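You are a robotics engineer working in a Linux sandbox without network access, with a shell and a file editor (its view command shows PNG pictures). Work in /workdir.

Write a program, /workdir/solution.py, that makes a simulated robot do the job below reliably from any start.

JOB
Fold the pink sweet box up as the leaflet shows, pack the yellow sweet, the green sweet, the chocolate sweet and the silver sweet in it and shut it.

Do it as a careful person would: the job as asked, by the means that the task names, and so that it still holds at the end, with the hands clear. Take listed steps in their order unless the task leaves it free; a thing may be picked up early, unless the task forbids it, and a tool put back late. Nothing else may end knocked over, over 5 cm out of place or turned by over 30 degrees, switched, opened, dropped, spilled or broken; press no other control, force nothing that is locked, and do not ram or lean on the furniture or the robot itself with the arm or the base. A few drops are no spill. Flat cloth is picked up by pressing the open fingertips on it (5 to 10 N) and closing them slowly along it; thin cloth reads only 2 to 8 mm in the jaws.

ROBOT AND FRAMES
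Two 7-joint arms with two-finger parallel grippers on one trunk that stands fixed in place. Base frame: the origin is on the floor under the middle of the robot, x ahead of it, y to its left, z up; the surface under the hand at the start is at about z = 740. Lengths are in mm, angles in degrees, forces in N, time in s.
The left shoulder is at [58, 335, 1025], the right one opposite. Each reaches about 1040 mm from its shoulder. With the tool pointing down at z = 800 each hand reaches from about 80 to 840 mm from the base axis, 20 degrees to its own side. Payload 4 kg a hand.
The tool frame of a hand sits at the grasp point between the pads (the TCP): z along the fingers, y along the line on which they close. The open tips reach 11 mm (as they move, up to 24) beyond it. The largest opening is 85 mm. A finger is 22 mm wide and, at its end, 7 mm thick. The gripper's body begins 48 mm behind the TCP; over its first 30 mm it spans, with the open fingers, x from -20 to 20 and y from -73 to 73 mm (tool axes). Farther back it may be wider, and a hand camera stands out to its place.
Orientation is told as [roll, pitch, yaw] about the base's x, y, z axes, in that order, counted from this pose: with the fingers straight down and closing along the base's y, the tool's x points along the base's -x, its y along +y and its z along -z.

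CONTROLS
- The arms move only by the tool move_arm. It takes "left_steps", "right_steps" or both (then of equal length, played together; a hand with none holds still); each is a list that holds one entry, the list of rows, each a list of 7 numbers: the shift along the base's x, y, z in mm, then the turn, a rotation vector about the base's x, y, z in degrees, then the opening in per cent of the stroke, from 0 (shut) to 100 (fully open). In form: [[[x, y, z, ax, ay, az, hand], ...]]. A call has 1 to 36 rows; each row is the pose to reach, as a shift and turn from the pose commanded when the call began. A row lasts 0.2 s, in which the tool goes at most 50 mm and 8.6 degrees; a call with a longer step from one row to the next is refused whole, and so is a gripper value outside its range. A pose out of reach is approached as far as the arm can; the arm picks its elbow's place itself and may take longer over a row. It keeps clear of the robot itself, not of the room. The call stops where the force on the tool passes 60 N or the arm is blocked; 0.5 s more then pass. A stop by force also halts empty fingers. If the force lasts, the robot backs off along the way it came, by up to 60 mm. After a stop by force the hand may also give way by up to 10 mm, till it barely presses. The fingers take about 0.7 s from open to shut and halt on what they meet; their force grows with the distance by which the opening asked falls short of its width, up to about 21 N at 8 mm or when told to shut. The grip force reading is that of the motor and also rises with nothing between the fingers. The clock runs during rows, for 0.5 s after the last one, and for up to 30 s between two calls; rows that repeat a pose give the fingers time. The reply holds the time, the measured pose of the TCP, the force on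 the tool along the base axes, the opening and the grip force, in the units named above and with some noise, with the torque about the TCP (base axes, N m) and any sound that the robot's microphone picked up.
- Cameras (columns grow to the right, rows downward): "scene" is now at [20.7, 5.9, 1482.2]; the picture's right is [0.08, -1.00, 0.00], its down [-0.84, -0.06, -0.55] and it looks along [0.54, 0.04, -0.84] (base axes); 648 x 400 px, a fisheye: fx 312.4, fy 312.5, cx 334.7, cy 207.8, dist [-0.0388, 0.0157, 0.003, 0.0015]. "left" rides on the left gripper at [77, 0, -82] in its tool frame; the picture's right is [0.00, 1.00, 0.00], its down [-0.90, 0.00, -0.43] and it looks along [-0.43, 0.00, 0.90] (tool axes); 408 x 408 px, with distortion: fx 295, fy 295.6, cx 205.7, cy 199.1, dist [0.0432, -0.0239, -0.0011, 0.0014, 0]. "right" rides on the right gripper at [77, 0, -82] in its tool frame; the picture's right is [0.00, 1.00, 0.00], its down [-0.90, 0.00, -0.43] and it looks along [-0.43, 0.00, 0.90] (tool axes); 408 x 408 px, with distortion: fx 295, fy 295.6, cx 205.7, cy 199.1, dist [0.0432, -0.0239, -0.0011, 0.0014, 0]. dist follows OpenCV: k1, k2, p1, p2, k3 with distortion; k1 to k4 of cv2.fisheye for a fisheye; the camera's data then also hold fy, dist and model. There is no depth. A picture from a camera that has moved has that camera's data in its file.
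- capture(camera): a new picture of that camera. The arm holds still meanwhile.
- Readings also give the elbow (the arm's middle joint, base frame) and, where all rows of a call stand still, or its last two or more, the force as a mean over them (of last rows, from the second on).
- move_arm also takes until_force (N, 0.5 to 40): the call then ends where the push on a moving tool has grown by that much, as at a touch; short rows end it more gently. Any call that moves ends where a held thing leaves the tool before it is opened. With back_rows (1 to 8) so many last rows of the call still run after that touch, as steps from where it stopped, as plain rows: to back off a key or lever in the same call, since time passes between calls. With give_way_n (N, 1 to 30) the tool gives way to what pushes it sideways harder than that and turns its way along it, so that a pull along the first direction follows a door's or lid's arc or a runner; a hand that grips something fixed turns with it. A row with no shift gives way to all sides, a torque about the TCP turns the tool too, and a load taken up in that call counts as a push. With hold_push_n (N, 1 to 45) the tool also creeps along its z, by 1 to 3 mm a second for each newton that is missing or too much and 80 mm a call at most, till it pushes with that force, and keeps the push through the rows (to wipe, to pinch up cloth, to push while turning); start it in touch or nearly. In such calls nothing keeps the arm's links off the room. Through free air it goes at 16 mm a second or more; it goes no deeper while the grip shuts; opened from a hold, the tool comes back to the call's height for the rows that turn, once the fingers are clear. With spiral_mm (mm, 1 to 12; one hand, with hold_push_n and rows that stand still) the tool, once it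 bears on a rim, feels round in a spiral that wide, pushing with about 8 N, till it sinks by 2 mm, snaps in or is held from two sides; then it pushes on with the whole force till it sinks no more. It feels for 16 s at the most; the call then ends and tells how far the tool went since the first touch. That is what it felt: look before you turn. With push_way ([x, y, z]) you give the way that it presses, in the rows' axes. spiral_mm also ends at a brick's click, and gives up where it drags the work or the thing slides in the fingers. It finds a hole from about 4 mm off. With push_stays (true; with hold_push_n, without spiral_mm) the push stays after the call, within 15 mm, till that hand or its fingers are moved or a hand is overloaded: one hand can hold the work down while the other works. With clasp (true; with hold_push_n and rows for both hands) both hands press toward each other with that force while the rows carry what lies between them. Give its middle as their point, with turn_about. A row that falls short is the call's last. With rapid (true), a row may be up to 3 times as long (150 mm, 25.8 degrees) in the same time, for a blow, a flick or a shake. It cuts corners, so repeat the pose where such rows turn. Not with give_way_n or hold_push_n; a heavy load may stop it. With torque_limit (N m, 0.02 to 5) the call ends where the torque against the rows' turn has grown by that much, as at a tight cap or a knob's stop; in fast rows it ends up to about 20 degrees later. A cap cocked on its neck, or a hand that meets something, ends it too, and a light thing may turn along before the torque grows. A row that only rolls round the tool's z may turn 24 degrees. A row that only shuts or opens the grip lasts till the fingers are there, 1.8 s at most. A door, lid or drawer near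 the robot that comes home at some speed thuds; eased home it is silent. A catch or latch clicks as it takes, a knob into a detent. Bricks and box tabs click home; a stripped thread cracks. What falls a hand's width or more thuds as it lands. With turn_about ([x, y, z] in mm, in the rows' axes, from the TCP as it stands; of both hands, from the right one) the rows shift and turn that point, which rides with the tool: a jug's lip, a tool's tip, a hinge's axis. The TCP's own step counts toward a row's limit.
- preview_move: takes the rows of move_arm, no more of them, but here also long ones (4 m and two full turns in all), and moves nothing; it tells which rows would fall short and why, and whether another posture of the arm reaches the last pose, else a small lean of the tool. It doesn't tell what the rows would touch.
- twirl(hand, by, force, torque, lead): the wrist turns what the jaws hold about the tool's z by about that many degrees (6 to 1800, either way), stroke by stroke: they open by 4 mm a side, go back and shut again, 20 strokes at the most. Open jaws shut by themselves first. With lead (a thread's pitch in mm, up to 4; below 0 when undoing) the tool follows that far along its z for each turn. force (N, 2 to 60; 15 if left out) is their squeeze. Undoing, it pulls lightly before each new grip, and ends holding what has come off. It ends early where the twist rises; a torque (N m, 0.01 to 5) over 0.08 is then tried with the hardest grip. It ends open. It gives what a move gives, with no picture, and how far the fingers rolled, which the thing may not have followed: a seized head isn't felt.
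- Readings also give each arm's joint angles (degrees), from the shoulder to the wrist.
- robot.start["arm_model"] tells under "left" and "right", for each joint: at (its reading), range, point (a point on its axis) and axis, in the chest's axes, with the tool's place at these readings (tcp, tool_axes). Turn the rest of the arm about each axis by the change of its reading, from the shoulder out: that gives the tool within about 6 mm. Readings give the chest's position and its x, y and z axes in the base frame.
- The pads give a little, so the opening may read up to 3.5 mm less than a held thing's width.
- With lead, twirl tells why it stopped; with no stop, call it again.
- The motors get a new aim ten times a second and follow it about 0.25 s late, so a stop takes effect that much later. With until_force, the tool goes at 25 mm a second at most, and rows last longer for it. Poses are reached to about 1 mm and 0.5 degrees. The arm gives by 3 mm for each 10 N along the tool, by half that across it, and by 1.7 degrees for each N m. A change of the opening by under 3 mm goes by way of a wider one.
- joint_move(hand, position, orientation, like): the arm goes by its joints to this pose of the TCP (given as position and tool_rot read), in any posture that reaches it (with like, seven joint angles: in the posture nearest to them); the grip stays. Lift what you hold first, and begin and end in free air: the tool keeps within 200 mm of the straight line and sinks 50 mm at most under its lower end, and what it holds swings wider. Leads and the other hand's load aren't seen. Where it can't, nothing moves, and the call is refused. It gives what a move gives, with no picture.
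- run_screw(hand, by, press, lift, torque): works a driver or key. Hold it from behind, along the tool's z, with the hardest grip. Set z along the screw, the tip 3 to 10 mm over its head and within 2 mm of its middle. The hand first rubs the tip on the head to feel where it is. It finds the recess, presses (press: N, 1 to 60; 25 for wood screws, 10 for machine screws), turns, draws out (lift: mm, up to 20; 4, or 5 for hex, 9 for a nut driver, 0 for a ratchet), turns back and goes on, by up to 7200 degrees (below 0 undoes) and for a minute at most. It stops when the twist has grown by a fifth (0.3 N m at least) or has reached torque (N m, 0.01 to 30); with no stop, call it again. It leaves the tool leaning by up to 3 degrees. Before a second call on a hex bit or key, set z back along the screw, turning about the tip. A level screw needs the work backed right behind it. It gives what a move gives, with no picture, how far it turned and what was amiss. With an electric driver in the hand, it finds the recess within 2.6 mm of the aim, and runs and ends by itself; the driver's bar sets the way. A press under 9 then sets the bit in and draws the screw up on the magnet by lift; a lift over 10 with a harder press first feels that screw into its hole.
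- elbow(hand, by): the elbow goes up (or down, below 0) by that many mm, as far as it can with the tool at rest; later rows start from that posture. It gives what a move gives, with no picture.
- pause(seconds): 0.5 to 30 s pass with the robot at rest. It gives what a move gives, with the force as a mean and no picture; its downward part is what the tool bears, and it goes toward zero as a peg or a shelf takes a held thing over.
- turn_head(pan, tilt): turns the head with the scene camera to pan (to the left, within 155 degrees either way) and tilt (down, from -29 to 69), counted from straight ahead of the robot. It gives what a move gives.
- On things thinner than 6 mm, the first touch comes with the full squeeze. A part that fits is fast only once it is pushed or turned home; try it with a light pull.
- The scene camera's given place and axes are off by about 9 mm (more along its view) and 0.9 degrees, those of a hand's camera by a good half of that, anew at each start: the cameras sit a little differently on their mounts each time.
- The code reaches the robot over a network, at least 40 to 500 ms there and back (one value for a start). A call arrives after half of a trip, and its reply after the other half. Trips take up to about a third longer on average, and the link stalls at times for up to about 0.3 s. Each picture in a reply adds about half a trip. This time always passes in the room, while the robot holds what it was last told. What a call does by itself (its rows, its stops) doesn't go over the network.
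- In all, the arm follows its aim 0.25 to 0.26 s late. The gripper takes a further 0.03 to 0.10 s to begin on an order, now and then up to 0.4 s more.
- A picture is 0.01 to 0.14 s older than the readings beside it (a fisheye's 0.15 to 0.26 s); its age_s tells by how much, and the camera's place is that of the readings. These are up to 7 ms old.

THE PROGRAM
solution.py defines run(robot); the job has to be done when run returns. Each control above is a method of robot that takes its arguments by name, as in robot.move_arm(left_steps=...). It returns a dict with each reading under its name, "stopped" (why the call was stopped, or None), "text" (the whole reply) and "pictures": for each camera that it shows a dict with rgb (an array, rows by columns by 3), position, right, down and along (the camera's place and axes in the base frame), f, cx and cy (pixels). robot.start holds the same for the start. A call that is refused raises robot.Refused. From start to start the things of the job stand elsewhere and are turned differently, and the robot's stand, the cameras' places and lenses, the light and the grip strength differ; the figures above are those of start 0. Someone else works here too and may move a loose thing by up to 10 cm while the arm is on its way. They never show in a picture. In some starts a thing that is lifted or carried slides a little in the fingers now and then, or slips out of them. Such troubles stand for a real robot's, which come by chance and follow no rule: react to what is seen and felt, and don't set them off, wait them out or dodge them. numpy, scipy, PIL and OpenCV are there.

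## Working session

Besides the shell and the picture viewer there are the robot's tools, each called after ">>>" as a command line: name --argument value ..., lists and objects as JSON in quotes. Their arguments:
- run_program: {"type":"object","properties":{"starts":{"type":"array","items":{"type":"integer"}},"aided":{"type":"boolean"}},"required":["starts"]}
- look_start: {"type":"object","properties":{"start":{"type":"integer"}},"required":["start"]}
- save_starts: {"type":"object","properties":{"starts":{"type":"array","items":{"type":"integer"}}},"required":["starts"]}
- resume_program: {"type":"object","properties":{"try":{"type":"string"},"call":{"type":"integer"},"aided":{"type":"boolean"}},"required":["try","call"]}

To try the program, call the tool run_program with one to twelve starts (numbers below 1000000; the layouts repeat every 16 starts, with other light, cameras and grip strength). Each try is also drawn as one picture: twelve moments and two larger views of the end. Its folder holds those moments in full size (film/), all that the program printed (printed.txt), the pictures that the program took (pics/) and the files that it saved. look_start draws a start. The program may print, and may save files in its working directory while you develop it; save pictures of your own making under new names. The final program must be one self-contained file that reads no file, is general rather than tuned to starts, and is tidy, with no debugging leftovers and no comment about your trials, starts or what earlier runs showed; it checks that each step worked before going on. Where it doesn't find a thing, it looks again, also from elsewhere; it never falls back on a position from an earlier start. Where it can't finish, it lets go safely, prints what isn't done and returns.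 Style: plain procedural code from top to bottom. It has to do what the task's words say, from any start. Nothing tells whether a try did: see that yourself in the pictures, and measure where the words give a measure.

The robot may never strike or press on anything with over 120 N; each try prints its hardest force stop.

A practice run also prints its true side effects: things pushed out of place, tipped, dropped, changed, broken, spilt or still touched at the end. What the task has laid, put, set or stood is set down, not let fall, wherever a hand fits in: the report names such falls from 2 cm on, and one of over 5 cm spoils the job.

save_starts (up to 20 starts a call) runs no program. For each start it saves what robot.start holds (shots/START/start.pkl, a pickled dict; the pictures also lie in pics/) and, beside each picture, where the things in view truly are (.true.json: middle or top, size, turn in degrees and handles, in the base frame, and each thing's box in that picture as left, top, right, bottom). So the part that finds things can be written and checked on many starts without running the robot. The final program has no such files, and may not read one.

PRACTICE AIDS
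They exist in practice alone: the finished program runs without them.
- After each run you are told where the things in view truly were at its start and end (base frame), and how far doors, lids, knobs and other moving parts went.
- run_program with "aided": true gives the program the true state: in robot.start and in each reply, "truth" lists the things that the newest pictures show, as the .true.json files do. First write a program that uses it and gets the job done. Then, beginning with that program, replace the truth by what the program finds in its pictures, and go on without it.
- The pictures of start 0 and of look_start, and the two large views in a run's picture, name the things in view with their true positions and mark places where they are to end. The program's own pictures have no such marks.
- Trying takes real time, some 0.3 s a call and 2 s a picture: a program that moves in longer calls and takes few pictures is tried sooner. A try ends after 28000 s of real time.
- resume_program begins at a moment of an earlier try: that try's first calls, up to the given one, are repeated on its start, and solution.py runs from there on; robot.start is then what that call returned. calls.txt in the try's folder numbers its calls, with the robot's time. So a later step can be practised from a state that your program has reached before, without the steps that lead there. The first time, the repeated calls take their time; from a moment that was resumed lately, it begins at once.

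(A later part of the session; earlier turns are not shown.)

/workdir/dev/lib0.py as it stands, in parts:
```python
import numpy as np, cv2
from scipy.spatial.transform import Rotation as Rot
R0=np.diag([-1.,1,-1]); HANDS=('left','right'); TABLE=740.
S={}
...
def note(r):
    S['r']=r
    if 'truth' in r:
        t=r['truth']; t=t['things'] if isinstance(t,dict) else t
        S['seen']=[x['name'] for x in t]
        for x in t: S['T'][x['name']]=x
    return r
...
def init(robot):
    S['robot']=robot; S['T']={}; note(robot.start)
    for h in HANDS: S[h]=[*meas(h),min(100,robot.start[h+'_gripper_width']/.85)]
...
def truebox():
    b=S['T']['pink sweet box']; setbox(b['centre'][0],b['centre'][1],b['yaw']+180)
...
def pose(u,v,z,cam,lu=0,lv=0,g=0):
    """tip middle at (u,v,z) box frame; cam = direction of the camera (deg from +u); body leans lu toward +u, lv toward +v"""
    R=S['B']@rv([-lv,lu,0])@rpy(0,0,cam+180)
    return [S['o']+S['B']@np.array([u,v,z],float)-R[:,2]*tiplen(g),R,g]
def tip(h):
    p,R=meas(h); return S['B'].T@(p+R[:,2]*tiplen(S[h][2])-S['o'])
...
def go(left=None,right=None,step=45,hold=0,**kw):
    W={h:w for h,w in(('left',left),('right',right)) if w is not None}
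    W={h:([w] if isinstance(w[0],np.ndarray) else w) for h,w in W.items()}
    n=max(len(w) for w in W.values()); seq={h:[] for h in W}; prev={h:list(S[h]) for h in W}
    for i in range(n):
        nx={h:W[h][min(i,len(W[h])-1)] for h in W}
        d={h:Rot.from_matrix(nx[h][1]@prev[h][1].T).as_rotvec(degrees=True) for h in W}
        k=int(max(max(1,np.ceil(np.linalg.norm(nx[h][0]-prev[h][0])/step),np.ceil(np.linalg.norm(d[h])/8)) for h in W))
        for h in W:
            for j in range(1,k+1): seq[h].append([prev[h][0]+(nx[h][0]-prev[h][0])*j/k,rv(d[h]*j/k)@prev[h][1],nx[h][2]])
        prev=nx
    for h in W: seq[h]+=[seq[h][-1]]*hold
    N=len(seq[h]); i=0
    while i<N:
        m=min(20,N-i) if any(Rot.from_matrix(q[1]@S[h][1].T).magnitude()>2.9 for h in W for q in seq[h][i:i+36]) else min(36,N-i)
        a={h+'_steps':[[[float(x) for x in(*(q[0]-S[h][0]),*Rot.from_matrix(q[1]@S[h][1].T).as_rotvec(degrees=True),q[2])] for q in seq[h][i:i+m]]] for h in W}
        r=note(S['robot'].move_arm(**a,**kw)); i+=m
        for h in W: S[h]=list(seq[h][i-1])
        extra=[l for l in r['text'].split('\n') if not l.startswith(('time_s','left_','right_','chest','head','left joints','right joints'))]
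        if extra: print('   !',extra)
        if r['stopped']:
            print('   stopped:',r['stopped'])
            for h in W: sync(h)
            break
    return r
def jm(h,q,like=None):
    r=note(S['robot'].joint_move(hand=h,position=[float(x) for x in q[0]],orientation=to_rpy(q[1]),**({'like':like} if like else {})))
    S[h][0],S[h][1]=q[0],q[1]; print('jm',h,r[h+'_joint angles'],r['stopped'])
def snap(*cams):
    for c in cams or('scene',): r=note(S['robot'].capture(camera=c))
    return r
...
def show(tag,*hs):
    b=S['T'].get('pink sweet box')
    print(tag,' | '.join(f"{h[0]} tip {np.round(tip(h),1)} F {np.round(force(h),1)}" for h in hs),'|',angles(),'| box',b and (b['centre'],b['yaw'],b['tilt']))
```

>>> run_program --starts '[13]' --aided true

```text
start 13: the program ran to its end; ended at 61 s after 41 calls; force stops 0; side effects: sweet box is still touched; picture: runs/003_start13/film.png
truly, at the start (base frame, mm): pink sweet box middle [472.0, -126.0, 741.0], turned -178.0 degrees; yellow sweet middle [540.0, 282.0, 753.0], turned -133.0 degrees; pink sweet box inside top [472.0, -127.0, 743.0], turned -178.0 degrees; green sweet middle [490.0, 228.0, 753.0], turned -133.0 degrees; chocolate sweet middle [594.0, 232.0, 753.0], turned -133.0 degrees; silver sweet middle [544.0, 178.0, 752.0], turned -133.0 degrees; pink sweet box left side middle [589.0, -121.0, 741.0], turned to 0.0 degrees (shut 90.0, open 0.0); pink sweet box left front ear middle [585.0, -19.0, 741.0], turned to -0.0 degrees (shut 90.0, open 0.0); pink sweet box front wall middle [468.0, -24.0, 741.0], turned to -0.0 degrees (shut 90.0, open 0.0); sweets tray middle [542.0, 230.0, 746.0], turned -133.0 degrees; pink sweet box left back ear middle [593.0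, -223.0, 741.0], turned to 0.0 degrees (shut 90.0, open 0.0); pink sweet box back wall middle [476.0, -228.0, 741.0], turned to -0.0 degrees (shut 90.0, open 0.0); pink sweet box wall top middle [467.0, 5.0, 741.0], turned to -0.0 degrees (shut 90.0, open 0.0); pink sweet box inner wall middle [466.0, 34.0, 741.0], turned to -0.0 degrees (shut 90.0, open 0.0); sweet box leaflet middle [797.0, -125.0, 873.0], turned -102.0 degrees; pink sweet box right side middle [355.0, -130.0, 741.0], turned to 0.0 degrees (shut 90.0, open 0.0)
truly, at the end (base frame, mm): pink sweet box middle [475.0, -126.0, 741.0], turned -178.0 degrees; yellow sweet middle [540.0, 282.0, 753.0], turned -133.0 degrees; pink sweet box inside top [475.0, -128.0, 743.0], turned -178.0 degrees; green sweet middle [490.0, 228.0, 753.0], turned -133.0 degrees; chocolate sweet middle [594.0, 232.0, 753.0], turned -133.0 degrees; silver sweet middle [544.0, 178.0, 752.0], turned -133.0 degrees; pink sweet box right side middle [358.0, -130.0, 742.0], turned to 0.1 degrees (shut 90.0, open 0.0); pink sweet box front wall middle [472.0, -24.0, 741.0], turned to 0.0 degrees (shut 90.0, open 0.0); pink sweet box left side middle [592.0, -122.0, 742.0], turned to 0.0 degrees (shut 90.0, open 0.0); pink sweet box left front ear middle [588.0, -20.0, 742.0], turned to 0.0 degrees (shut 90.0, open 0.0); pink sweet box wall top middle [471.0, 5.0, 742.0], turned to -0.0 degrees (shut 90.0, open 0.0); pink sweet box right back ear middle [362.0, -232.0, 742.0], turned to 0.0 degrees (shut 90.0, open 0.0); pink sweet box right front ear middle [355.0, -28.0, 742.0], turned to 0.0 degrees (shut 90.0, open 0.0); pink sweet box inner wall middle [470.0, 33.0, 742.0], turned to -0.0 degrees (shut 90.0, open 0.0);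 pink sweet box back wall middle [479.0, -228.0, 741.0], turned to 0.0 degrees (shut 90.0, open 0.0); pink sweet box right lid wing middle [376.0, -332.0, 741.0], turned to 0.0 degrees (shut 90.0, open 0.0)
truly, parts that move: pink sweet box left side turns from 90 (shut) to 0 (open) degrees: 0 at the start, 0 to 0 on the way, 0 at the end; pink sweet box left front ear turns from 90 (shut) to 0 (open) degrees: -0 at the start, -0 to -0 on the way, 0 at the end; pink sweet box front wall turns from 90 (shut) to 0 (open) degrees: -0 at the start, -0 to -0 on the way, 0 at the end; pink sweet box left back ear turns from 90 (shut) to 0 (open) degrees: 0 at the start, 0 to 0 on the way, 0 at the end; pink sweet box back wall turns from 90 (shut) to 0 (open) degrees: -0 at the start, -0 to -0 on the way, 0 at the end; pink sweet box wall top turns from 90 (shut) to 0 (open) degrees: -0 at the start, -0 to -0 on the way, -0 at the end; pink sweet box inner wall turns from 90 (shut) to 0 (open) degrees: -0 at the start, -0 to -0 on the way, -0 at the end; pink sweet box right side turns from 90 (shut) to 0 (open) degrees: 0 at the start, 0 to 0.1 on the way, 0.1 at the end
F [-1.5  1.1  2.6] | l tip [50.5 40.3  7.3] F [-0.1 -0.3  1.4] |  | box ([474.0, -126.0, 742.0], -178.0, 0)
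a3 r tip [-1.502e+02  1.000e-01  2.000e+00] F [ 0.2  0.7 -0.2] | l tip [50.6 40.3  7.3] F [0.2 0.3 0.9] |  | box ([475.0, -126.0, 742.0], -178.0, 0)
a6 r tip [-149.7   -1.     4.9] F [ 0.1  0.7 -0.2] | l tip [50.6 40.3  7.3] F [ 0.7 -0.3  1. ] |  | box ([475.0, -126.0, 742.0], -178.0, 0)
a10 r tip [-149.7   -1.2    7.9] F [-0.8 -0.9  0.4] | l tip [50.5 40.3  7.3] F [0.6 0.4 0.5] |  | box ([475.0, -126.0, 742.0], -178.0, 0)
a20 r tip [-146.4   -1.2   17.3] F [-0.1 -0.2 -0.7] | l tip [50.5 40.3  7.3] F [-0.2  0.1  0.3] |  | box ([475.0, -126.0, 742.0], -178.0, 0)
a30 r tip [-143.8   -1.2   26. ] F [ 0.1  0.1 -0.5] | l tip [50.5 40.3  7.3] F [-0.1 -0.5  0.3] |  | box ([475.0, -126.0, 742.0], -178.0, 0)
a45 r tip [-136.5   -2.3   35.6] F [-0.2 -0.1  0.7] | l tip [50.4 40.4  7.3] F [-0.6  0.3  0.9] |  | box ([475.0, -126.0, 741.0], -178.0, 0)
a60 r tip [-127.1   -1.7   34.7] F [-0.5 -0.3 -0.2] | l tip [50.4 40.3  7.3] F [ 0.1  0.2 -0.1] |  | box ([475.0, -126.0, 741.0], -178.0, 0)
a75 r tip [-1.149e+02 -1.000e-01  3.470e+01] F [-0.7  0.3  0.2] | l tip [50.4 40.3  7.3] F [-0.1 -0.1  0.6] |  | box ([475.0, -126.0, 741.0], -178.0, 0)
a90 r tip [-102.1    0.    33.3] F [ 1.1 -0.7 -1.2] | l tip [50.4 40.3  7.3] F [ 0.7 -0.4  0.8] |  | box ([475.0, -126.0, 741.0], -178.0, 0)
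rel r tip [-169.3   -0.3   32.4] F [ 0.3 -0.4 -0.2] | l tip [50.6 40.3  7.2] F [0.4 0.1 0.6] |  | box ([475.0, -126.0, 741.0], -178.0, 0)
rel r tip [-169.2   -0.3   32.4] F [ 0.   0.1 -0.4] | l tip [50.5 40.3  7.3] F [-0.  -0.3 -0.1] |  | box ([475.0, -126.0, 741.0], -178.0, 0)
over r tip [-89.8   0.2  33.8] F [ 1.5 -0.3  0.3] | l tip [50.4 40.3  7.3] F [0.3 0.6 0. ] |  | box ([475.0, -126.0, 741.0], -178.0, 0)
rel r tip [-152.7   -0.8   34.7] F [-0.8  0.2 -0.2] | l tip [50.6 40.3  7.3] F [0.2 0.7 0.3] |  | box ([475.0, -126.0, 741.0], -178.0, 0)
over r tip [-80.1  -1.1  33.6] F [ 0.8 -0.4  0.6] | l tip [50.4 40.3  7.3] F [ 0.1 -0.5  0.8] |  | box ([475.0, -126.0, 741.0], -178.0, 0)
rel r tip [-150.3    0.7   34. ] F [-0.4 -0.4  0.1] | l tip [50.5 40.3  7.3] F [0.  0.1 1.1] |  | box ([475.0, -126.0, 741.0], -178.0, 0)
over r tip [-70.5  -0.7  36.3] F [-1.2 -0.2  0.6] | l tip [50.4 40.3  7.3] F [-0.5 -0.1  0.6] |  | box ([475.0, -126.0, 741.0], -178.0, 0)
rel r tip [-150.3   -0.9   36.2] F [-0.4  0.4 -0.1] | l tip [50.4 40.3  7.3] F [0.6 1.2 0.8] |  | box ([475.0, -126.0, 741.0], -178.0, 0)
```

```bash
cd /workdir; head -20 runs/003_start13/printed.txt; cat > tmp/m.py <<'E'
import sys,glob,cv2,numpy as np
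# m.py RUN pattern [from] [to] [cols]: montage of pictures
run=glob.glob(f'/workdir/runs/{sys.argv[1]}_*')[0]; pat=sys.argv[2]
f=sorted(glob.glob(f'{run}/pics/*.png')); f=[x for x in f if any(p in x.split('/')[-1] for p in pat.split(','))]
a=int(sys.argv[3]) if len(sys.argv)>3 else 0; b=int(sys.argv[4]) if len(sys.argv)>4 else 999; cols=int(sys.argv[5]) if len(sys.argv)>5 else 3
f=f[a:b]; ims=[]
for x in f:
    i=cv2.imread(x)
    if 'scene' in x: i=cv2.resize(i[40:312,200:472],(408,408),interpolation=cv2.INTER_CUBIC)
    i=i.copy(); cv2.putText(i,x.split('/')[-1][:-4],(4,16),0,.55,(0,255,255),2); ims.append(i)
while len(ims)%cols: ims.append(ims[0]*0)
cv2.imwrite('/workdir/tmp/a.png',np.vstack([np.hstack(ims[i:i+cols]) for i in range(0,len(ims),cols)])); print(len(f))
E
python3 tmp/m.py 003 _ 3 9
```

```text
jm left [7.0, 30.1, -29.0, 76.2, 14.4, 77.2, -127.9] None
   ! ["stopped in row 6 (left hand): the force on the tool changed by as much as was asked; the commanded pose now lies on the row's line, as far along as the tool got"]
   stopped: stopped in row 6 (left hand): the force on the tool changed by as much as was asked; the commanded pose now lies on the row's line, as far along as the tool got
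hold l tip [50.5 40.3  7. ] F [-0.4  0.1  0.7] |  | box ([473.0, -126.0, 741.0], -178.0, 0)
   ! ["stopped in row 9 (right hand): the force on the tool changed by as much as was asked; the commanded pose now lies on the row's line, as far along as the tool got"]
   stopped: stopped in row 9 (right hand): the force on the tool changed by as much as was asked; the commanded pose now lies on the row's line, as far along as the tool got
table r tip [-1.621e+02  1.900e+00 -1.000e-01] F [-0.3  0.4  0.5] |  | box ([473.0, -126.0, 741.0], -178.0, 0)
table r tip [-1.612e+02  5.000e-01 -1.000e-01] F [0.5 1.3 2.9] | l tip [50.4 40.3  7.3] F [ 0.1 -0.4 -0.4] |  | box ([473.0, -126.0, 741.0], -178.0, 0)
u-158 r tip [-157.9   -0.8    0. ] F [-1.5 -0.1  4.2] | l tip [50.5 40.4  7.3] F [ 0.3  0.7 -0.4] |  | box ([473.0, -126.0, 741.0], -178.0, 0)
u-156 r tip [-155.5   -0.2   -0.2] F [ 1.9  0.  -0.4] | l tip [50.4 40.3  7.3] F [0.1 0.5 0.2] |  | box ([473.0, -126.0, 741.0], -178.0, 0)
u-154 r tip [-1.531e+02  1.000e-01  0.000e+00] F [ 0.1 -0.8  1. ] | l tip [50.4 40.3  7.3] F [-0.1 -0.5  1.1] |  | box ([473.0, -126.0, 741.0], -178.0, 0)
u-153 r tip [-1.528e+02  3.000e-01 -1.000e-01] F [-2.  -0.6  2.8] | l tip [50.6 40.3  7.3] F [-0.2  0.4  1.1] |  | box ([473.0, -126.0, 741.0], -178.0, 0)
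u-152 r tip [-1.527e+02  3.000e-01 -1.000e-01] F [-2.2  0.4  4.3] | l tip [50.6 40.3  7.3] F [0.8 0.7 0. ] |  | box ([473.0, -126.0, 742.0], -178.0, 0)
u-151 r tip [-1.513e+02  1.000e-01 -1.000e-01] F [-1.5  1.1  2.6] | l tip [50.5 40.3  7.3] F [-0.1 -0.3  1.4] |  | box ([474.0, -126.0, 742.0], -178.0, 0)
a3 r tip [-1.502e+02  1.000e-01  2.000e+00] F [ 0.2  0.7 -0.2] | l tip [50.6 40.3  7.3] F [0.2 0.3 0.9] |  | box ([475.0, -126.0, 742.0], -178.0, 0)
a6 r tip [-149.7   -1.     4.9] F [ 0.1  0.7 -0.2] | l tip [50.6 40.3  7.3] F [ 0.7 -0.3  1. ] |  | box ([475.0, -126.0, 742.0], -178.0, 0)
a10 r tip [-149.7   -1.2    7.9] F [-0.8 -0.9  0.4] | l tip [50.5 40.3  7.3] F [0.6 0.4 0.5] |  | box ([475.0, -126.0, 742.0], -178.0, 0)
a20 r tip [-146.4   -1.2   17.3] F [-0.1 -0.2 -0.7] | l tip [50.5 40.3  7.3] F [-0.2  0.1  0.3] |  | box ([475.0, -126.0, 742.0], -178.0, 0)
a30 r tip [-143.8   -1.2   26. ] F [ 0.1  0.1 -0.5] | l tip [50.5 40.3  7.3] F [-0.1 -0.5  0.3] |  | box ([475.0, -126.0, 742.0], -178.0, 0)
a45 r tip [-136.5   -2.3   35.6] F [-0.2 -0.1  0.7] | l tip [50.4 40.4  7.3] F [-0.6  0.3  0.9] |  | box ([475.0, -126.0, 741.0], -178.0, 0)
6
```

View /workdir/tmp/a.png

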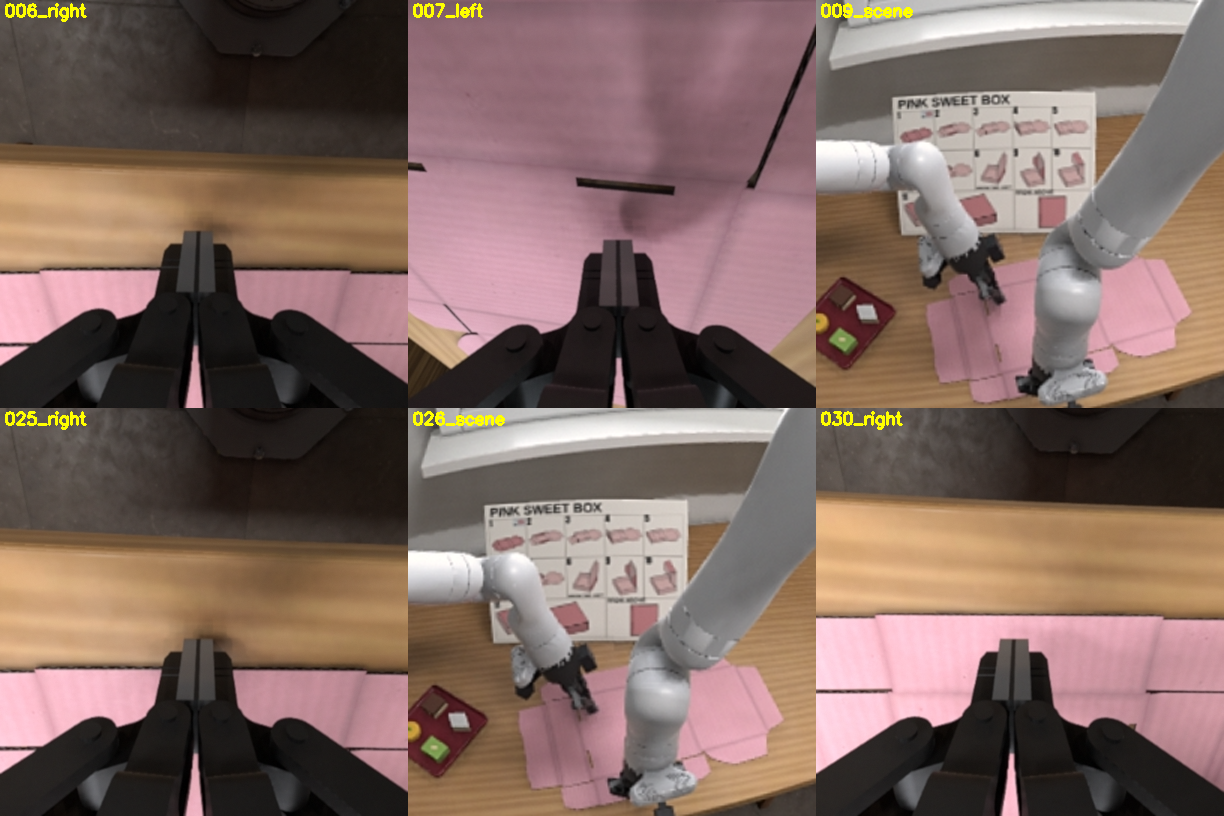

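```bash
cd /workdir; python3 - <<'E'
s=open('dev/lib0.py').read()
s=s.replace("import numpy as np, cv2","import numpy as np, cv2\nnp.set_printoptions(suppress=True)")
s=s.replace("""        if extra: print('   !',extra)
        if r['stopped']:
            print('   stopped:',r['stopped'])
""","""        extra=[l for l in extra if 'as much as was asked' not in l]
        if extra: print('   !',extra)
        if r['stopped']:
""")
s+='''
def shift(h,du=0,dv=0,dz=0,g=None): return [S[h][0]+S['B']@np.array([du,dv,dz],float),S[h][1],S[h][2] if g is None else g]
def press(h,depth=5,reach=25):
    go(**{h:shift(h,dz=-reach)},until_force=4,step=4)
    if depth is not None: go(**{h:shift(h,dz=-depth)},hold=2)
'''
open('dev/lib0.py','w').write(s)
E
cat > dev/e1.py <<'E'
def run(robot):
    init(robot); truebox()
    robot.turn_head(pan=-12,tilt=50)
    jm('left',pose(50,250,250,90),like=[-30,30,-20,90,10,70,-90])
    go(right=pose(-165,0,100,180),left=pose(50,40,100,90,10,20))
    go(left=pose(50,40,15,90,10,20),right=pose(-162,0,15,180))
    snap('scene')
    press('left',6); show('hold','left')
    press('right',None); show('table','right')
    z0=tip('right')[2]
    for u in (-155,-153,-151,-150):
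        go(right=pose(u,0,z0,180),hold=2); show('u%d'%u,'right','left')
    for a in (3,6,10,20,30,45,60,75,90):
        t=np.radians(a)
        go(right=pose(-91.5-11-47*np.cos(t),0,z0+min(47*np.sin(t),35),180),hold=2); show('a%d'%a,'right')
        if a in(10,45,90): snap('right','scene')
    go(right=pose(-170,0,35,180),hold=2); show('rel','right')
    note(robot.pause(seconds=5)); show('rel','right')
    for u in (-90,-80,-70):
        go(right=pose(u,0,35,180),hold=2,step=10); show('over','right')
        go(right=pose(-150,0,35,180),hold=2,step=20); show('rel','right')
    snap('right','scene')
E
cat dev/lib0.py dev/e1.py > solution.py
```

```text
(no output)
```

>>> run_program --starts '[13]' --aided true

```text
start 13: the program ran to its end; ended at 56 s after 37 calls; force stops 0; side effects: sweet box is still touched; picture: runs/004_start13/film.png
truly, at the start (base frame, mm): pink sweet box middle [472.0, -126.0, 741.0], turned -178.0 degrees; yellow sweet middle [540.0, 282.0, 753.0], turned -133.0 degrees; pink sweet box inside top [472.0, -127.0, 743.0], turned -178.0 degrees; green sweet middle [490.0, 228.0, 753.0], turned -133.0 degrees; chocolate sweet middle [594.0, 232.0, 753.0], turned -133.0 degrees; silver sweet middle [544.0, 178.0, 752.0], turned -133.0 degrees; pink sweet box left side middle [589.0, -121.0, 741.0], turned to 0.0 degrees (shut 90.0, open 0.0); pink sweet box left front ear middle [585.0, -19.0, 741.0], turned to -0.0 degrees (shut 90.0, open 0.0); pink sweet box front wall middle [468.0, -24.0, 741.0], turned to -0.0 degrees (shut 90.0, open 0.0); sweets tray middle [542.0, 230.0, 746.0], turned -133.0 degrees; pink sweet box left back ear middle [593.0, -223.0, 741.0], turned to 0.0 degrees (shut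 90.0, open 0.0); pink sweet box back wall middle [476.0, -228.0, 741.0], turned to -0.0 degrees (shut 90.0, open 0.0); pink sweet box wall top middle [467.0, 5.0, 741.0], turned to -0.0 degrees (shut 90.0, open 0.0); pink sweet box inner wall middle [466.0, 34.0, 741.0], turned to -0.0 degrees (shut 90.0, open 0.0); sweet box leaflet middle [797.0, -125.0, 873.0], turned -102.0 degrees; pink sweet box right side middle [355.0, -130.0, 741.0], turned to 0.0 degrees (shut 90.0, open 0.0)
truly, at the end (base frame, mm): pink sweet box middle [476.0, -126.0, 741.0], turned -178.0 degrees; yellow sweet middle [540.0, 282.0, 753.0], turned -133.0 degrees; pink sweet box inside top [476.0, -128.0, 743.0], turned -178.0 degrees; green sweet middle [490.0, 228.0, 753.0], turned -133.0 degrees; chocolate sweet middle [594.0, 232.0, 753.0], turned -133.0 degrees; silver sweet middle [544.0, 178.0, 752.0], turned -133.0 degrees; pink sweet box right side middle [359.0, -131.0, 742.0], turned to 0.7 degrees (shut 90.0, open 0.0); pink sweet box front wall middle [472.0, -24.0, 742.0], turned to 0.0 degrees (shut 90.0, open 0.0); pink sweet box left side middle [593.0, -121.0, 742.0], turned to 0.1 degrees (shut 90.0, open 0.0); pink sweet box left front ear middle [589.0, -19.0, 742.0], turned to 0.0 degrees (shut 90.0, open 0.0); pink sweet box wall top middle [471.0, 5.0, 742.0], turned to -0.0 degrees (shut 90.0, open 0.0); pink sweet box right front ear middle [355.0, -28.0, 742.0], turned to 0.0 degrees (shut 90.0, open 0.0); pink sweet box right back ear middle [363.0, -232.0, 742.0], turned to 0.0 degrees (shut 90.0, open 0.0); pink sweet box inner wall middle [470.0, 33.0, 742.0], turned to -0.0 degrees (shut 90.0, open 0.0); pink sweet box back wall middle [480.0, -228.0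, 741.0], turned to 0.0 degrees (shut 90.0, open 0.0); pink sweet box right lid wing middle [378.0, -333.0, 742.0], turned to 0.0 degrees (shut 90.0, open 0.0)
truly, parts that move: pink sweet box left side turns from 90 (shut) to 0 (open) degrees: 0 at the start, 0 to 0.1 on the way, 0.1 at the end; pink sweet box left front ear turns from 90 (shut) to 0 (open) degrees: -0 at the start, -0 to -0 on the way, 0 at the end; pink sweet box front wall turns from 90 (shut) to 0 (open) degrees: -0 at the start, -0 to -0 on the way, 0 at the end; pink sweet box left back ear turns from 90 (shut) to 0 (open) degrees: 0 at the start, 0 to 0 on the way, 0 at the end; pink sweet box back wall turns from 90 (shut) to 0 (open) degrees: -0 at the start, -0 to -0 on the way, 0 at the end; pink sweet box wall top turns from 90 (shut) to 0 (open) degrees: -0 at the start, -0 to -0 on the way, -0 at the end; pink sweet box inner wall turns from 90 (shut) to 0 (open) degrees: -0 at the start, -0 to -0 on the way, -0 at the end; pink sweet box right side turns from 90 (shut) to 0 (open) degrees: 0 at the start, 0 to 1.1 on the way, 0.7 at the end
0.0, -28.6, 76.0, 14.3, 77.4, -127.7] None
hold l tip [50.3 40.5  6.5] F [-2.5  2.5  9.3] |  | box ([473.0, -126.0, 741.0], -178.0, 0)
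table r tip [-161.6    1.3    0. ] F [0.2 0.2 0.9] |  | box ([473.0, -126.0, 741.0], -178.0, 0)
u-155 r tip [-154.4    0.1    0. ] F [0.4 0.2 0.4] | l tip [50.4 40.5  7. ] F [0.1 0.7 0.8] |  | box ([473.0, -126.0, 741.0], -178.0, 0)
u-153 r tip [-152.5    0.6    0. ] F [-0.7  0.7 -0.1] | l tip [50.6 40.5  7. ] F [0.  0.3 1.7] |  | box ([473.0, -126.0, 741.0], -178.0, 0)
u-151 r tip [-150.8    0.     0.2] F [-2.  -0.5  0.6] | l tip [50.7 40.6  7. ] F [1.5 1.  1.3] |  | box ([474.0, -126.0, 741.0], -178.0, 0)
u-150 r tip [-149.9    0.8    0.4] F [-0.6 -1.   0.6] | l tip [50.4 40.5  7. ] F [ 0.7 -0.   1.2] |  | box ([475.0, -126.0, 741.0], -178.0, 0)
a3 r tip [-149.3    0.6    2. ] F [-1.3 -0.4 -1.4] | rs=1 | box ([476.0, -126.0, 742.0], -178.0, 0)
a6 r tip [-149.2    0.5    4.6] F [-0.6 -0.7  0.1] | rs=1 | box ([476.0, -126.0, 741.0], -178.0, 0)
a10 r tip [-148.7    0.2    7.9] F [-0.2  0.7  0.5] | rs=1 | box ([476.0, -126.0, 741.0], -178.0, 0)
a20 r tip [-146.6   -0.4   16. ] F [ 0.6 -0.5  0. ] | rs=1 | box ([476.0, -126.0, 741.0], -178.0, 0)
a30 r tip [-142.2   -1.1   22.7] F [-0.2  0.4 -0.2] | rs=1 | box ([476.0, -126.0, 741.0], -178.0, 0)
a45 r tip [-133.7   -0.9   33.5] F [-0.1  0.3 -0.3] | rs=1 | box ([476.0, -126.0, 741.0], -178.0, 0)
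a60 r tip [-125.7   -0.9   35.4] F [ 0.1  0.3 -0.1] | rs=1 | box ([476.0, -126.0, 741.0], -178.0, 0)
a75 r tip [-114.1   -1.9   35.7] F [-0.7  0.1 -0.9] | rs=1 | box ([476.0, -126.0, 741.0], -178.0, 0)
a90 r tip [-103.7   -1.2   35.2] F [ 0.4 -0.7  0.4] | rs=1 | box ([476.0, -126.0, 741.0], -178.0, 0)
rel r tip [-172.2   -0.8   35.8] F [ 0.5 -0.8  0.5] | rs=1 | box ([476.0, -126.0, 741.0], -178.0, 0)
rel r tip [-172.1   -0.7   35.8] F [ 1.1 -0.7 -1.2] | rs=1 | box ([476.0, -126.0, 741.0], -178.0, 0)
over r tip [-90.   -1.3  34.4] F [ 0.1 -0.5  0.4] | rs=1 | box ([476.0, -126.0, 741.0], -178.0, 0)
rel r tip [-151.4   -0.2   34.8] F [ 0.7 -1.1 -0.1] | rs=1 | box ([476.0, -126.0, 741.0], -178.0, 0)
over r tip [-81.3  -0.4  34.6] F [-0.1 -0.2  0.3] | rs=1 | box ([476.0, -126.0, 741.0], -178.0, 0)
rel r tip [-152.2   -0.3   35.8] F [-0.6  0.  -0.6] | rs=1 | box ([476.0, -126.0, 741.0], -178.0, 0)
over r tip [-70.6  -1.8  34. ] F [ 0.1 -0.4  1.5] | rs=1 | box ([476.0, -126.0, 741.0], -178.0, 0)
rel r tip [-150.6    0.3   34. ] F [-0.9 -0.4  0. ] | rs=1 | box ([476.0, -126.0, 741.0], -178.0, 0)
```

```bash
cd /workdir; cat > dev/e1.py <<'E'
def run(robot):
    init(robot); truebox()
    robot.turn_head(pan=-12,tilt=50)
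    jm('left',pose(50,250,250,90),like=[-30,30,-20,90,10,70,-90])
    go(right=pose(-165,0,100,180),left=pose(50,40,100,90,10,20))
    go(left=pose(50,40,15,90,10,20),right=pose(-162,0,15,180))
    snap('scene')
    press('left',6); show('hold','left')
    go(left=shift('left'),right=shift('right',dz=-2),hold=2); show('both','left')
    go(left=shift('left'),right=shift('right',dz=-2),hold=2); show('both','left')
    go(left=shift('left'),hold=2); show('alone','left')
    go(left=shift('left'),hold=8,hold_push_n=20,push_stays=True); show('stays','left'); print(S['r']['text'][:300])
    press('right',None); show('table','right','left')
    z0=tip('right')[2]
    for u in (-153,-151,-150):
        go(right=pose(u,0,z0,180),hold=2); show('u%d'%u,'right','left')
    for a in (3,6,10,20,30,45,60,75,90):
        t=np.radians(a)
        go(right=pose(-91.5-11-47*np.cos(t),0,z0+min(47*np.sin(t),35),180),hold=2); show('a%d'%a,'right')
        if a in(10,45,90): snap('right','scene')
    go(right=pose(-170,0,35,180),hold=2); show('rel','right')
    note(robot.pause(seconds=5)); show('rel','right')
    for u in (-90,-80,-70):
        go(right=pose(u,0,35,180),hold=2,step=10); show('over','right')
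        go(right=pose(-150,0,35,180),hold=2,step=20); show('rel','right','left')
    snap('right','scene')
E
cat dev/lib0.py dev/e1.py > solution.py
```

```text
(no output)
```

>>> run_program --starts '[13]' --aided true

```text
start 13: the program ran to its end; ended at 62 s after 40 calls; force stops 0; side effects: sweet box is still touched; picture: runs/005_start13/film.png
truly, at the start (base frame, mm): pink sweet box middle [472.0, -126.0, 741.0], turned -178.0 degrees; yellow sweet middle [540.0, 282.0, 753.0], turned -133.0 degrees; pink sweet box inside top [472.0, -127.0, 743.0], turned -178.0 degrees; green sweet middle [490.0, 228.0, 753.0], turned -133.0 degrees; chocolate sweet middle [594.0, 232.0, 753.0], turned -133.0 degrees; silver sweet middle [544.0, 178.0, 752.0], turned -133.0 degrees; pink sweet box left side middle [589.0, -121.0, 741.0], turned to 0.0 degrees (shut 90.0, open 0.0); pink sweet box left front ear middle [585.0, -19.0, 741.0], turned to -0.0 degrees (shut 90.0, open 0.0); pink sweet box front wall middle [468.0, -24.0, 741.0], turned to -0.0 degrees (shut 90.0, open 0.0); sweets tray middle [542.0, 230.0, 746.0], turned -133.0 degrees; pink sweet box left back ear middle [593.0, -223.0, 741.0], turned to 0.0 degrees (shut 90.0, open 0.0); pink sweet box back wall middle [476.0, -228.0, 741.0], turned to -0.0 degrees (shut 90.0, open 0.0); pink sweet box wall top middle [467.0, 5.0, 741.0], turned to -0.0 degrees (shut 90.0, open 0.0); pink sweet box inner wall middle [466.0, 34.0, 741.0], turned to -0.0 degrees (shut 90.0, open 0.0); sweet box leaflet middle [797.0, -125.0, 873.0], turned -102.0 degrees; pink sweet box right side middle [355.0, -130.0, 741.0], turned to 0.0 degrees (shut 90.0, open 0.0)
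truly, at the end (base frame, mm): pink sweet box middle [475.0, -129.0, 741.0], turned -178.0 degrees; yellow sweet middle [540.0, 282.0, 753.0], turned -133.0 degrees; pink sweet box inside top [475.0, -130.0, 743.0], turned -178.0 degrees; green sweet middle [490.0, 228.0, 753.0], turned -133.0 degrees; chocolate sweet middle [594.0, 232.0, 753.0], turned -133.0 degrees; silver sweet middle [544.0, 178.0, 752.0], turned -133.0 degrees; pink sweet box right side middle [358.0, -134.0, 742.0], turned to 0.3 degrees (shut 90.0, open 0.0); pink sweet box front wall middle [470.0, -26.0, 742.0], turned to 0.0 degrees (shut 90.0, open 0.0); pink sweet box left side middle [592.0, -124.0, 741.0], turned to 0.0 degrees (shut 90.0, open 0.0); pink sweet box left front ear middle [587.0, -21.0, 742.0], turned to 0.0 degrees (shut 90.0, open 0.0); pink sweet box wall top middle [469.0, 2.0, 742.0], turned to -0.0 degrees (shut 90.0, open 0.0); pink sweet box right front ear middle [353.0, -31.0, 742.0], turned to 0.0 degrees (shut 90.0, open 0.0); pink sweet box right back ear middle [362.0, -235.0, 742.0], turned to 0.0 degrees (shut 90.0, open 0.0); pink sweet box inner wall middle [468.0, 31.0, 742.0], turned to -0.0 degrees (shut 90.0, open 0.0); pink sweet box back wall middle [479.0, -231.0, 741.0], turned to 0.0 degrees (shut 90.0, open 0.0); pink sweet box right lid wing middle [377.0, -335.0, 742.0], turned to 0.0 degrees (shut 90.0, open 0.0)
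truly, parts that move: pink sweet box left side turns from 90 (shut) to 0 (open) degrees: 0 at the start, 0 to 0 on the way, 0 at the end; pink sweet box left front ear turns from 90 (shut) to 0 (open) degrees: -0 at the start, -0 to -0 on the way, 0 at the end; pink sweet box front wall turns from 90 (shut) to 0 (open) degrees: -0 at the start, -0 to -0 on the way, 0 at the end; pink sweet box left back ear turns from 90 (shut) to 0 (open) degrees: 0 at the start, 0 to 0 on the way, 0 at the end; pink sweet box back wall turns from 90 (shut) to 0 (open) degrees: -0 at the start, -0 to -0 on the way, 0 at the end; pink sweet box wall top turns from 90 (shut) to 0 (open) degrees: -0 at the start, -0 to -0 on the way, -0 at the end; pink sweet box inner wall turns from 90 (shut) to 0 (open) degrees: -0 at the start, -0 to -0 on the way, -0 at the end; pink sweet box right side turns from 90 (shut) to 0 (open) degrees: 0 at the start, 0 to 4.3 on the way, 0.3 at the end
18.36]
left_still pressing with: 20
left_moment: [0.17, 0.15, -0.04]
left_gripper_width: 0.2
left_gripper_force: 23.0
left_joint angles: [14.9, 61
table r tip [-162.6    1.9   -0.2] F [-0.4  0.5  0.2] | l tip [51.3 39.3  6.5] F [-4.2  7.3 19.6] |  | box ([473.0, -127.0, 741.0], -178.0, 0)
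u-153 r tip [-153.8   -0.8    0.1] F [-0.8 -0.2  0. ] | l tip [51.4 39.2  6.6] F [-4.1  6.1 18.8] |  | box ([473.0, -127.0, 741.0], -178.0, 0)
u-151 r tip [-152.3   -1.1    0.5] F [-3.  -0.1 -0.2] | l tip [51.4 39.1  6.6] F [-2.5  5.5 19.5] |  | box ([473.0, -127.0, 741.0], -178.0, 0)
u-150 r tip [-151.4   -1.8    0.4] F [-3.5 -0.2  0.1] | l tip [51.9 38.6  6.3] F [-2.1  5.  18.4] |  | box ([474.0, -127.0, 741.0], -178.0, 0)
a3 r tip [-151.4   -2.1    1.7] F [-4.2 -0.4 -0.4] | rs=1 | box ([474.0, -128.0, 741.0], -178.0, 0)
a6 r tip [-151.3   -2.1    4.1] F [-5.5 -1.5 -1.2] | rs=4 | box ([474.0, -128.0, 741.0], -178.0, 0)
a10 r tip [-147.7   -1.7    9.6] F [-0.1  0.3 -0.3] |  | box ([475.0, -128.0, 741.0], -178.0, 0)
a20 r tip [-146.4   -2.3   17.1] F [ 0.1  0.3 -0.1] |  | box ([475.0, -128.0, 741.0], -178.0, 0)
a30 r tip [-143.6   -1.1   24.2] F [-0.7  0.1 -0.9] |  | box ([475.0, -128.0, 741.0], -178.0, 0)
a45 r tip [-135.6    0.1   34.2] F [ 0.4 -0.7  0.4] |  | box ([475.0, -128.0, 741.0], -178.0, 0)
a60 r tip [-125.8   -0.1   34.8] F [ 0.5 -0.8  0.5] |  | box ([475.0, -128.0, 741.0], -178.0, 0)
a75 r tip [-114.2   -0.2   35.3] F [-1.1 -0.6  0.6] |  | box ([475.0, -128.0, 741.0], -178.0, 0)
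a90 r tip [-101.7   -1.2   34.9] F [ 0.3 -0.4 -0.2] |  | box ([475.0, -128.0, 741.0], -178.0, 0)
rel r tip [-170.3   -1.7   37.7] F [-0.5  0.5 -0.3] |  | box ([475.0, -128.0, 741.0], -178.0, 0)
rel r tip [-170.2   -1.7   37.6] F [-0.3  0.7  0.3] |  | box ([475.0, -128.0, 741.0], -178.0, 0)
over r tip [-89.8  -2.4  35.5] F [ 0.1 -0.9 -0.3] |  | box ([475.0, -128.0, 741.0], -178.0, 0)
rel r tip [-148.9   -1.    35.8] F [-0.1 -0.8  0. ] | l tip [52.5 37.6  6.1] F [-1.6  4.3 19.1] |  | box ([475.0, -129.0, 741.0], -178.0, 0)
over r tip [-80.3  -2.4  36.5] F [-0.9 -0.5 -0.1] |  | box ([475.0, -129.0, 741.0], -178.0, 0)
rel r tip [-149.8   -1.3   37.2] F [ 0.4 -0.7 -0.1] | l tip [52.5 37.5  6.1] F [-1.2  3.3 18.5] |  | box ([475.0, -129.0, 741.0], -178.0, 0)
over r tip [-69.9  -0.7  35.6] F [-1.2 -0.2 -0.3] |  | box ([475.0, -129.0, 741.0], -178.0, 0)
rel r tip [-148.5   -1.9   35.5] F [ 0.4 -0.  -0.6] | l tip [52.5 37.4  6.1] F [-0.9  4.  19.2] |  | box ([475.0, -129.0, 741.0], -178.0, 0)
```

```bash
cd /workdir; head -8 runs/005_start13/printed.txt;  python3 tmp/m.py 005 _ 3 9
```

```text
jm left [7.3, 30.2, -28.7, 75.9, 14.4, 77.6, -127.7] None
hold l tip [50.6 40.4  6.3] F [-1.6  2.2  8.1] |  | box ([472.0, -126.0, 741.0], -178.0, 0)
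both l tip [50.6 40.4  6.3] F [-1.7  2.1  8.2] |  | box ([472.0, -126.0, 741.0], -178.0, 0)
both l tip [50.6 40.4  6.3] F [-2.3  2.2  8.1] |  | box ([472.0, -126.0, 741.0], -178.0, 0)
alone l tip [50.7 40.4  6.3] F [-2.2  0.7  8.3] |  | box ([472.0, -126.0, 741.0], -178.0, 0)
stays l tip [51.3 39.4  6.5] F [-3.5  6.4 19.9] |  | box ([473.0, -127.0, 741.0], -178.0, 0)
time_s: 20.0
left_position: [525.6, -76.5, 768.7]
6
```

```bash
cd /workdir; python3 - <<'E'
s=open('dev/lib0.py').read()
s=s.replace("""    W={h:w for h,w in(('left',left),('right',right)) if w is not None}
""","""    W={h:w for h,w in(('left',left),('right',right)) if w is not None}
    for h in S.get('keep',()): W.setdefault(h,list(S[h]))
""")
s=s.replace("| box',b and (b['centre'],b['yaw'],b['tilt']))","| box',b and '%d %d %d t%d'%(*b['centre'][:2],b['yaw'],b['tilt']))")
open('dev/lib0.py','w').write(s)
E
cat > dev/e1.py <<'E'
def run(robot):
    init(robot); truebox()
    robot.turn_head(pan=-12,tilt=50)
    jm('left',pose(50,250,250,90),like=[-30,30,-20,90,10,70,-90])
    go(right=pose(-165,0,100,180),left=pose(50,20,100,90,10,10))
    go(left=pose(50,20,15,90,10,10),right=pose(-162,0,15,180))
    snap('scene')
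    press('left',14); show('hold','left'); S['keep']=['left']
    press('right',None); show('table','right','left')
    z0=tip('right')[2]
    go(right=pose(-156,0,z0,180),hold=2)
    go(right=pose(-147,0,z0,180),hold=2); show('push','right','left')
    def arc(a):
        t=np.radians(a); return pose(-91.5-11-44.5*np.cos(t),0,z0+44.5*np.sin(t),180)
    go(right=[arc(a) for a in(4,8,12,16,20)],hold=3); show('a20','right','left')
    go(right=[arc(a) for a in(25,30,35,40)],hold=3); show('a40','right','left')
    snap('right','scene')
    go(right=pose(-165,0,28,180),hold=3); show('rel','right')
    go(right=pose(-165,0,2,180),hold=3); show('rel','right')
    for u in(-150,-140,-130,-120,-110,-102.5):
        go(right=pose(u,0,min(25,(u+155)*.7),180),hold=5); show('u','right')
    go(right=pose(-170,0,35,180),hold=2); show('rel','right')
    note(robot.pause(seconds=5)); show('rel','right')
    for u in (-90,-80,-70):
        go(right=pose(u,0,35,180),hold=2,step=10); show('over','right')
        go(right=pose(-150,0,35,180),hold=2,step=20); show('rel','right','left')
    snap('right','scene')
E
cat dev/lib0.py dev/e1.py > solution.py
```

```text
(no output)
```

>>> run_program --starts '[13]' --aided true

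```text
start 13: the program ran to its end; ended at 60 s after 32 calls; force stops 0; side effects: sweet box is still touched; picture: runs/006_start13/film.png
truly, at the start (base frame, mm): pink sweet box middle [472.0, -126.0, 741.0], turned -178.0 degrees; yellow sweet middle [540.0, 282.0, 753.0], turned -133.0 degrees; pink sweet box inside top [472.0, -127.0, 743.0], turned -178.0 degrees; green sweet middle [490.0, 228.0, 753.0], turned -133.0 degrees; chocolate sweet middle [594.0, 232.0, 753.0], turned -133.0 degrees; silver sweet middle [544.0, 178.0, 752.0], turned -133.0 degrees; pink sweet box left side middle [589.0, -121.0, 741.0], turned to 0.0 degrees (shut 90.0, open 0.0); pink sweet box left front ear middle [585.0, -19.0, 741.0], turned to -0.0 degrees (shut 90.0, open 0.0); pink sweet box front wall middle [468.0, -24.0, 741.0], turned to -0.0 degrees (shut 90.0, open 0.0); sweets tray middle [542.0, 230.0, 746.0], turned -133.0 degrees; pink sweet box left back ear middle [593.0, -223.0, 741.0], turned to 0.0 degrees (shut 90.0, open 0.0); pink sweet box back wall middle [476.0, -228.0, 741.0], turned to -0.0 degrees (shut 90.0, open 0.0); pink sweet box wall top middle [467.0, 5.0, 741.0], turned to -0.0 degrees (shut 90.0, open 0.0); pink sweet box inner wall middle [466.0, 34.0, 741.0], turned to -0.0 degrees (shut 90.0, open 0.0); sweet box leaflet middle [797.0, -125.0, 873.0], turned -102.0 degrees; pink sweet box right side middle [355.0, -130.0, 741.0], turned to 0.0 degrees (shut 90.0, open 0.0)
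truly, at the end (base frame, mm): pink sweet box middle [478.0, -127.0, 741.0], turned -178.0 degrees; yellow sweet middle [540.0, 282.0, 753.0], turned -133.0 degrees; pink sweet box inside top [478.0, -129.0, 743.0], turned -178.0 degrees; green sweet middle [490.0, 228.0, 753.0], turned -133.0 degrees; chocolate sweet middle [594.0, 232.0, 753.0], turned -133.0 degrees; silver sweet middle [544.0, 178.0, 752.0], turned -133.0 degrees; pink sweet box right side middle [361.0, -131.0, 742.0], turned to 1.2 degrees (shut 90.0, open 0.0); pink sweet box left side middle [595.0, -123.0, 742.0], turned to 0.0 degrees (shut 90.0, open 0.0); pink sweet box front wall middle [475.0, -25.0, 741.0], turned to 0.0 degrees (shut 90.0, open 0.0); pink sweet box left front ear middle [592.0, -20.0, 742.0], turned to 0.0 degrees (shut 90.0, open 0.0); pink sweet box wall top middle [474.0, 4.0, 742.0], turned to -0.0 degrees (shut 90.0, open 0.0); pink sweet box right back ear middle [365.0, -233.0, 742.0], turned to 0.0 degrees (shut 90.0, open 0.0); pink sweet box right front ear middle [358.0, -29.0, 742.0], turned to 0.0 degrees (shut 90.0, open 0.0); pink sweet box back wall middle [482.0, -229.0, 741.0], turned to 0.0 degrees (shut 90.0, open 0.0); pink sweet box inner wall middle [472.0, 32.0, 742.0], turned to -0.0 degrees (shut 90.0, open 0.0); pink sweet box right lid wing middle [379.0, -333.0, 742.0], turned to 0.0 degrees (shut 90.0, open 0.0)
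truly, parts that move: pink sweet box left side turns from 90 (shut) to 0 (open) degrees: 0 at the start, 0 to 0 on the way, 0 at the end; pink sweet box left front ear turns from 90 (shut) to 0 (open) degrees: -0 at the start, -0 to -0 on the way, 0 at the end; pink sweet box front wall turns from 90 (shut) to 0 (open) degrees: -0 at the start, -0 to -0 on the way, 0 at the end; pink sweet box left back ear turns from 90 (shut) to 0 (open) degrees: 0 at the start, 0 to 0 on the way, 0 at the end; pink sweet box back wall turns from 90 (shut) to 0 (open) degrees: -0 at the start, -0 to -0 on the way, 0 at the end; pink sweet box wall top turns from 90 (shut) to 0 (open) degrees: -0 at the start, -0 to -0 on the way, -0 at the end; pink sweet box inner wall turns from 90 (shut) to 0 (open) degrees: -0 at the start, -0 to -0 on the way, -0 at the end; pink sweet box right side turns from 90 (shut) to 0 (open) degrees: 0 at the start, 0 to 1.2 on the way, 1.2 at the end
jm left [7.0, 30.2, -28.9, 75.9, 14.4, 77.5, -127.8] None
hold l tip [50.5 20.4  4.1] F [-5.3  5.1 19.8] |  | box 473 -126 -178 t0
table r tip [-162.     0.4   -0.1] F [0.4 0.1 0.8] | l tip [50.4 20.5  5. ] F [-0.6  0.7  1.4] |  | box 473 -126 -178 t0
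push r tip [-147.5    0.6    0.2] F [-2.8  0.5 -0.2] | l tip [51.  20.3  5. ] F [1.4 0.4 1.7] |  | box 478 -127 -178 t0
a20 r tip [-144.6   -0.4   15. ] F [ 0.1 -0.8  1. ] | l tip [51.2 20.2  4.9] F [0.  0.1 1.8] | rs=1 | box 478 -127 -178 t0
a40 r tip [-136.6    0.8   28.2] F [ 0.   0.4 -0.6] | l tip [51.1 20.2  4.9] F [0.4 0.1 3.2] | rs=1 | box 478 -127 -178 t0
rel r tip [-165.9    0.3   29. ] F [0.2 0.6 0.4] | rs=1 | box 478 -127 -178 t0
rel r tip [-167.5    1.     2. ] F [-0.5 -0.1  0.6] | rs=1 | box 478 -127 -178 t0
u r tip [-152.     0.9    2.5] F [-0.6 -0.2 -0.4] | rs=1 | box 478 -127 -178 t0
u r tip [-140.6    0.3   10.3] F [-0.3 -0.4  0.2] | rs=1 | box 478 -127 -178 t0
u r tip [-130.5    0.5   17.8] F [-0.  -0.9 -0.2] | rs=1 | box 478 -127 -178 t0
u r tip [-120.7    0.9   24.4] F [-0.1 -0.2 -0.7] | rs=1 | box 478 -127 -178 t0
u r tip [-109.6    0.9   24.7] F [ 0.1  0.1 -0.5] | rs=1 | box 478 -127 -178 t0
u r tip [-102.4    0.8   25.6] F [-0.2 -0.1  0.7] | rs=1 | box 478 -127 -178 t0
rel r tip [-171.1   -0.    34.2] F [ 0.1 -0.3  0.7] | rs=1 | box 478 -127 -178 t0
rel r tip [-171.     0.1   34.2] F [-1.3  0.7  0.8] | rs=1 | box 478 -127 -178 t0
over r tip [-89.9   1.2  35.2] F [-0.5  0.3 -0.5] | rs=1 | box 478 -127 -178 t0
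rel r tip [-151.     0.6   35.5] F [-0.8  0.2  0. ] | l tip [51.  20.3  4.9] F [-0.7 -1.3  3.9] | rs=1 | box 478 -127 -178 t0
over r tip [-80.6  -0.   35.6] F [-0.4 -0.1 -0.4] | rs=1 | box 478 -127 -178 t0
rel r tip [-149.5   -0.2   34. ] F [-0.3 -0.3  0.5] | l tip [51.  20.3  4.9] F [-0.1 -0.3  2.9] | rs=1 | box 478 -127 -178 t0
over r tip [-70.8  -1.1  34.3] F [0.1 0.2 0.1] | rs=1 | box 478 -127 -178 t0
rel r tip [-149.3   -1.6   34.2] F [ 0.6 -0.3  0.2] | l tip [51.  20.3  4.9] F [-0.1 -0.6  2.1] | rs=1 | box 478 -127 -178 t0
```

```bash
cd /workdir; python3 - <<'E'
s=open('dev/e1.py').read()
s=s.replace("""    press('left',14); show('hold','left'); S['keep']=['left']
    press('right',None); show('table','right','left')
    z0=tip('right')[2]
""","""    press('right',None); show('table','right')
    z0=tip('right')[2]
    press('left',14); show('hold','left'); S['keep']=['left']
""")
open('dev/e1.py','w').write(s)
E
cat dev/lib0.py dev/e1.py > solution.py
```

```text
(no output)
```

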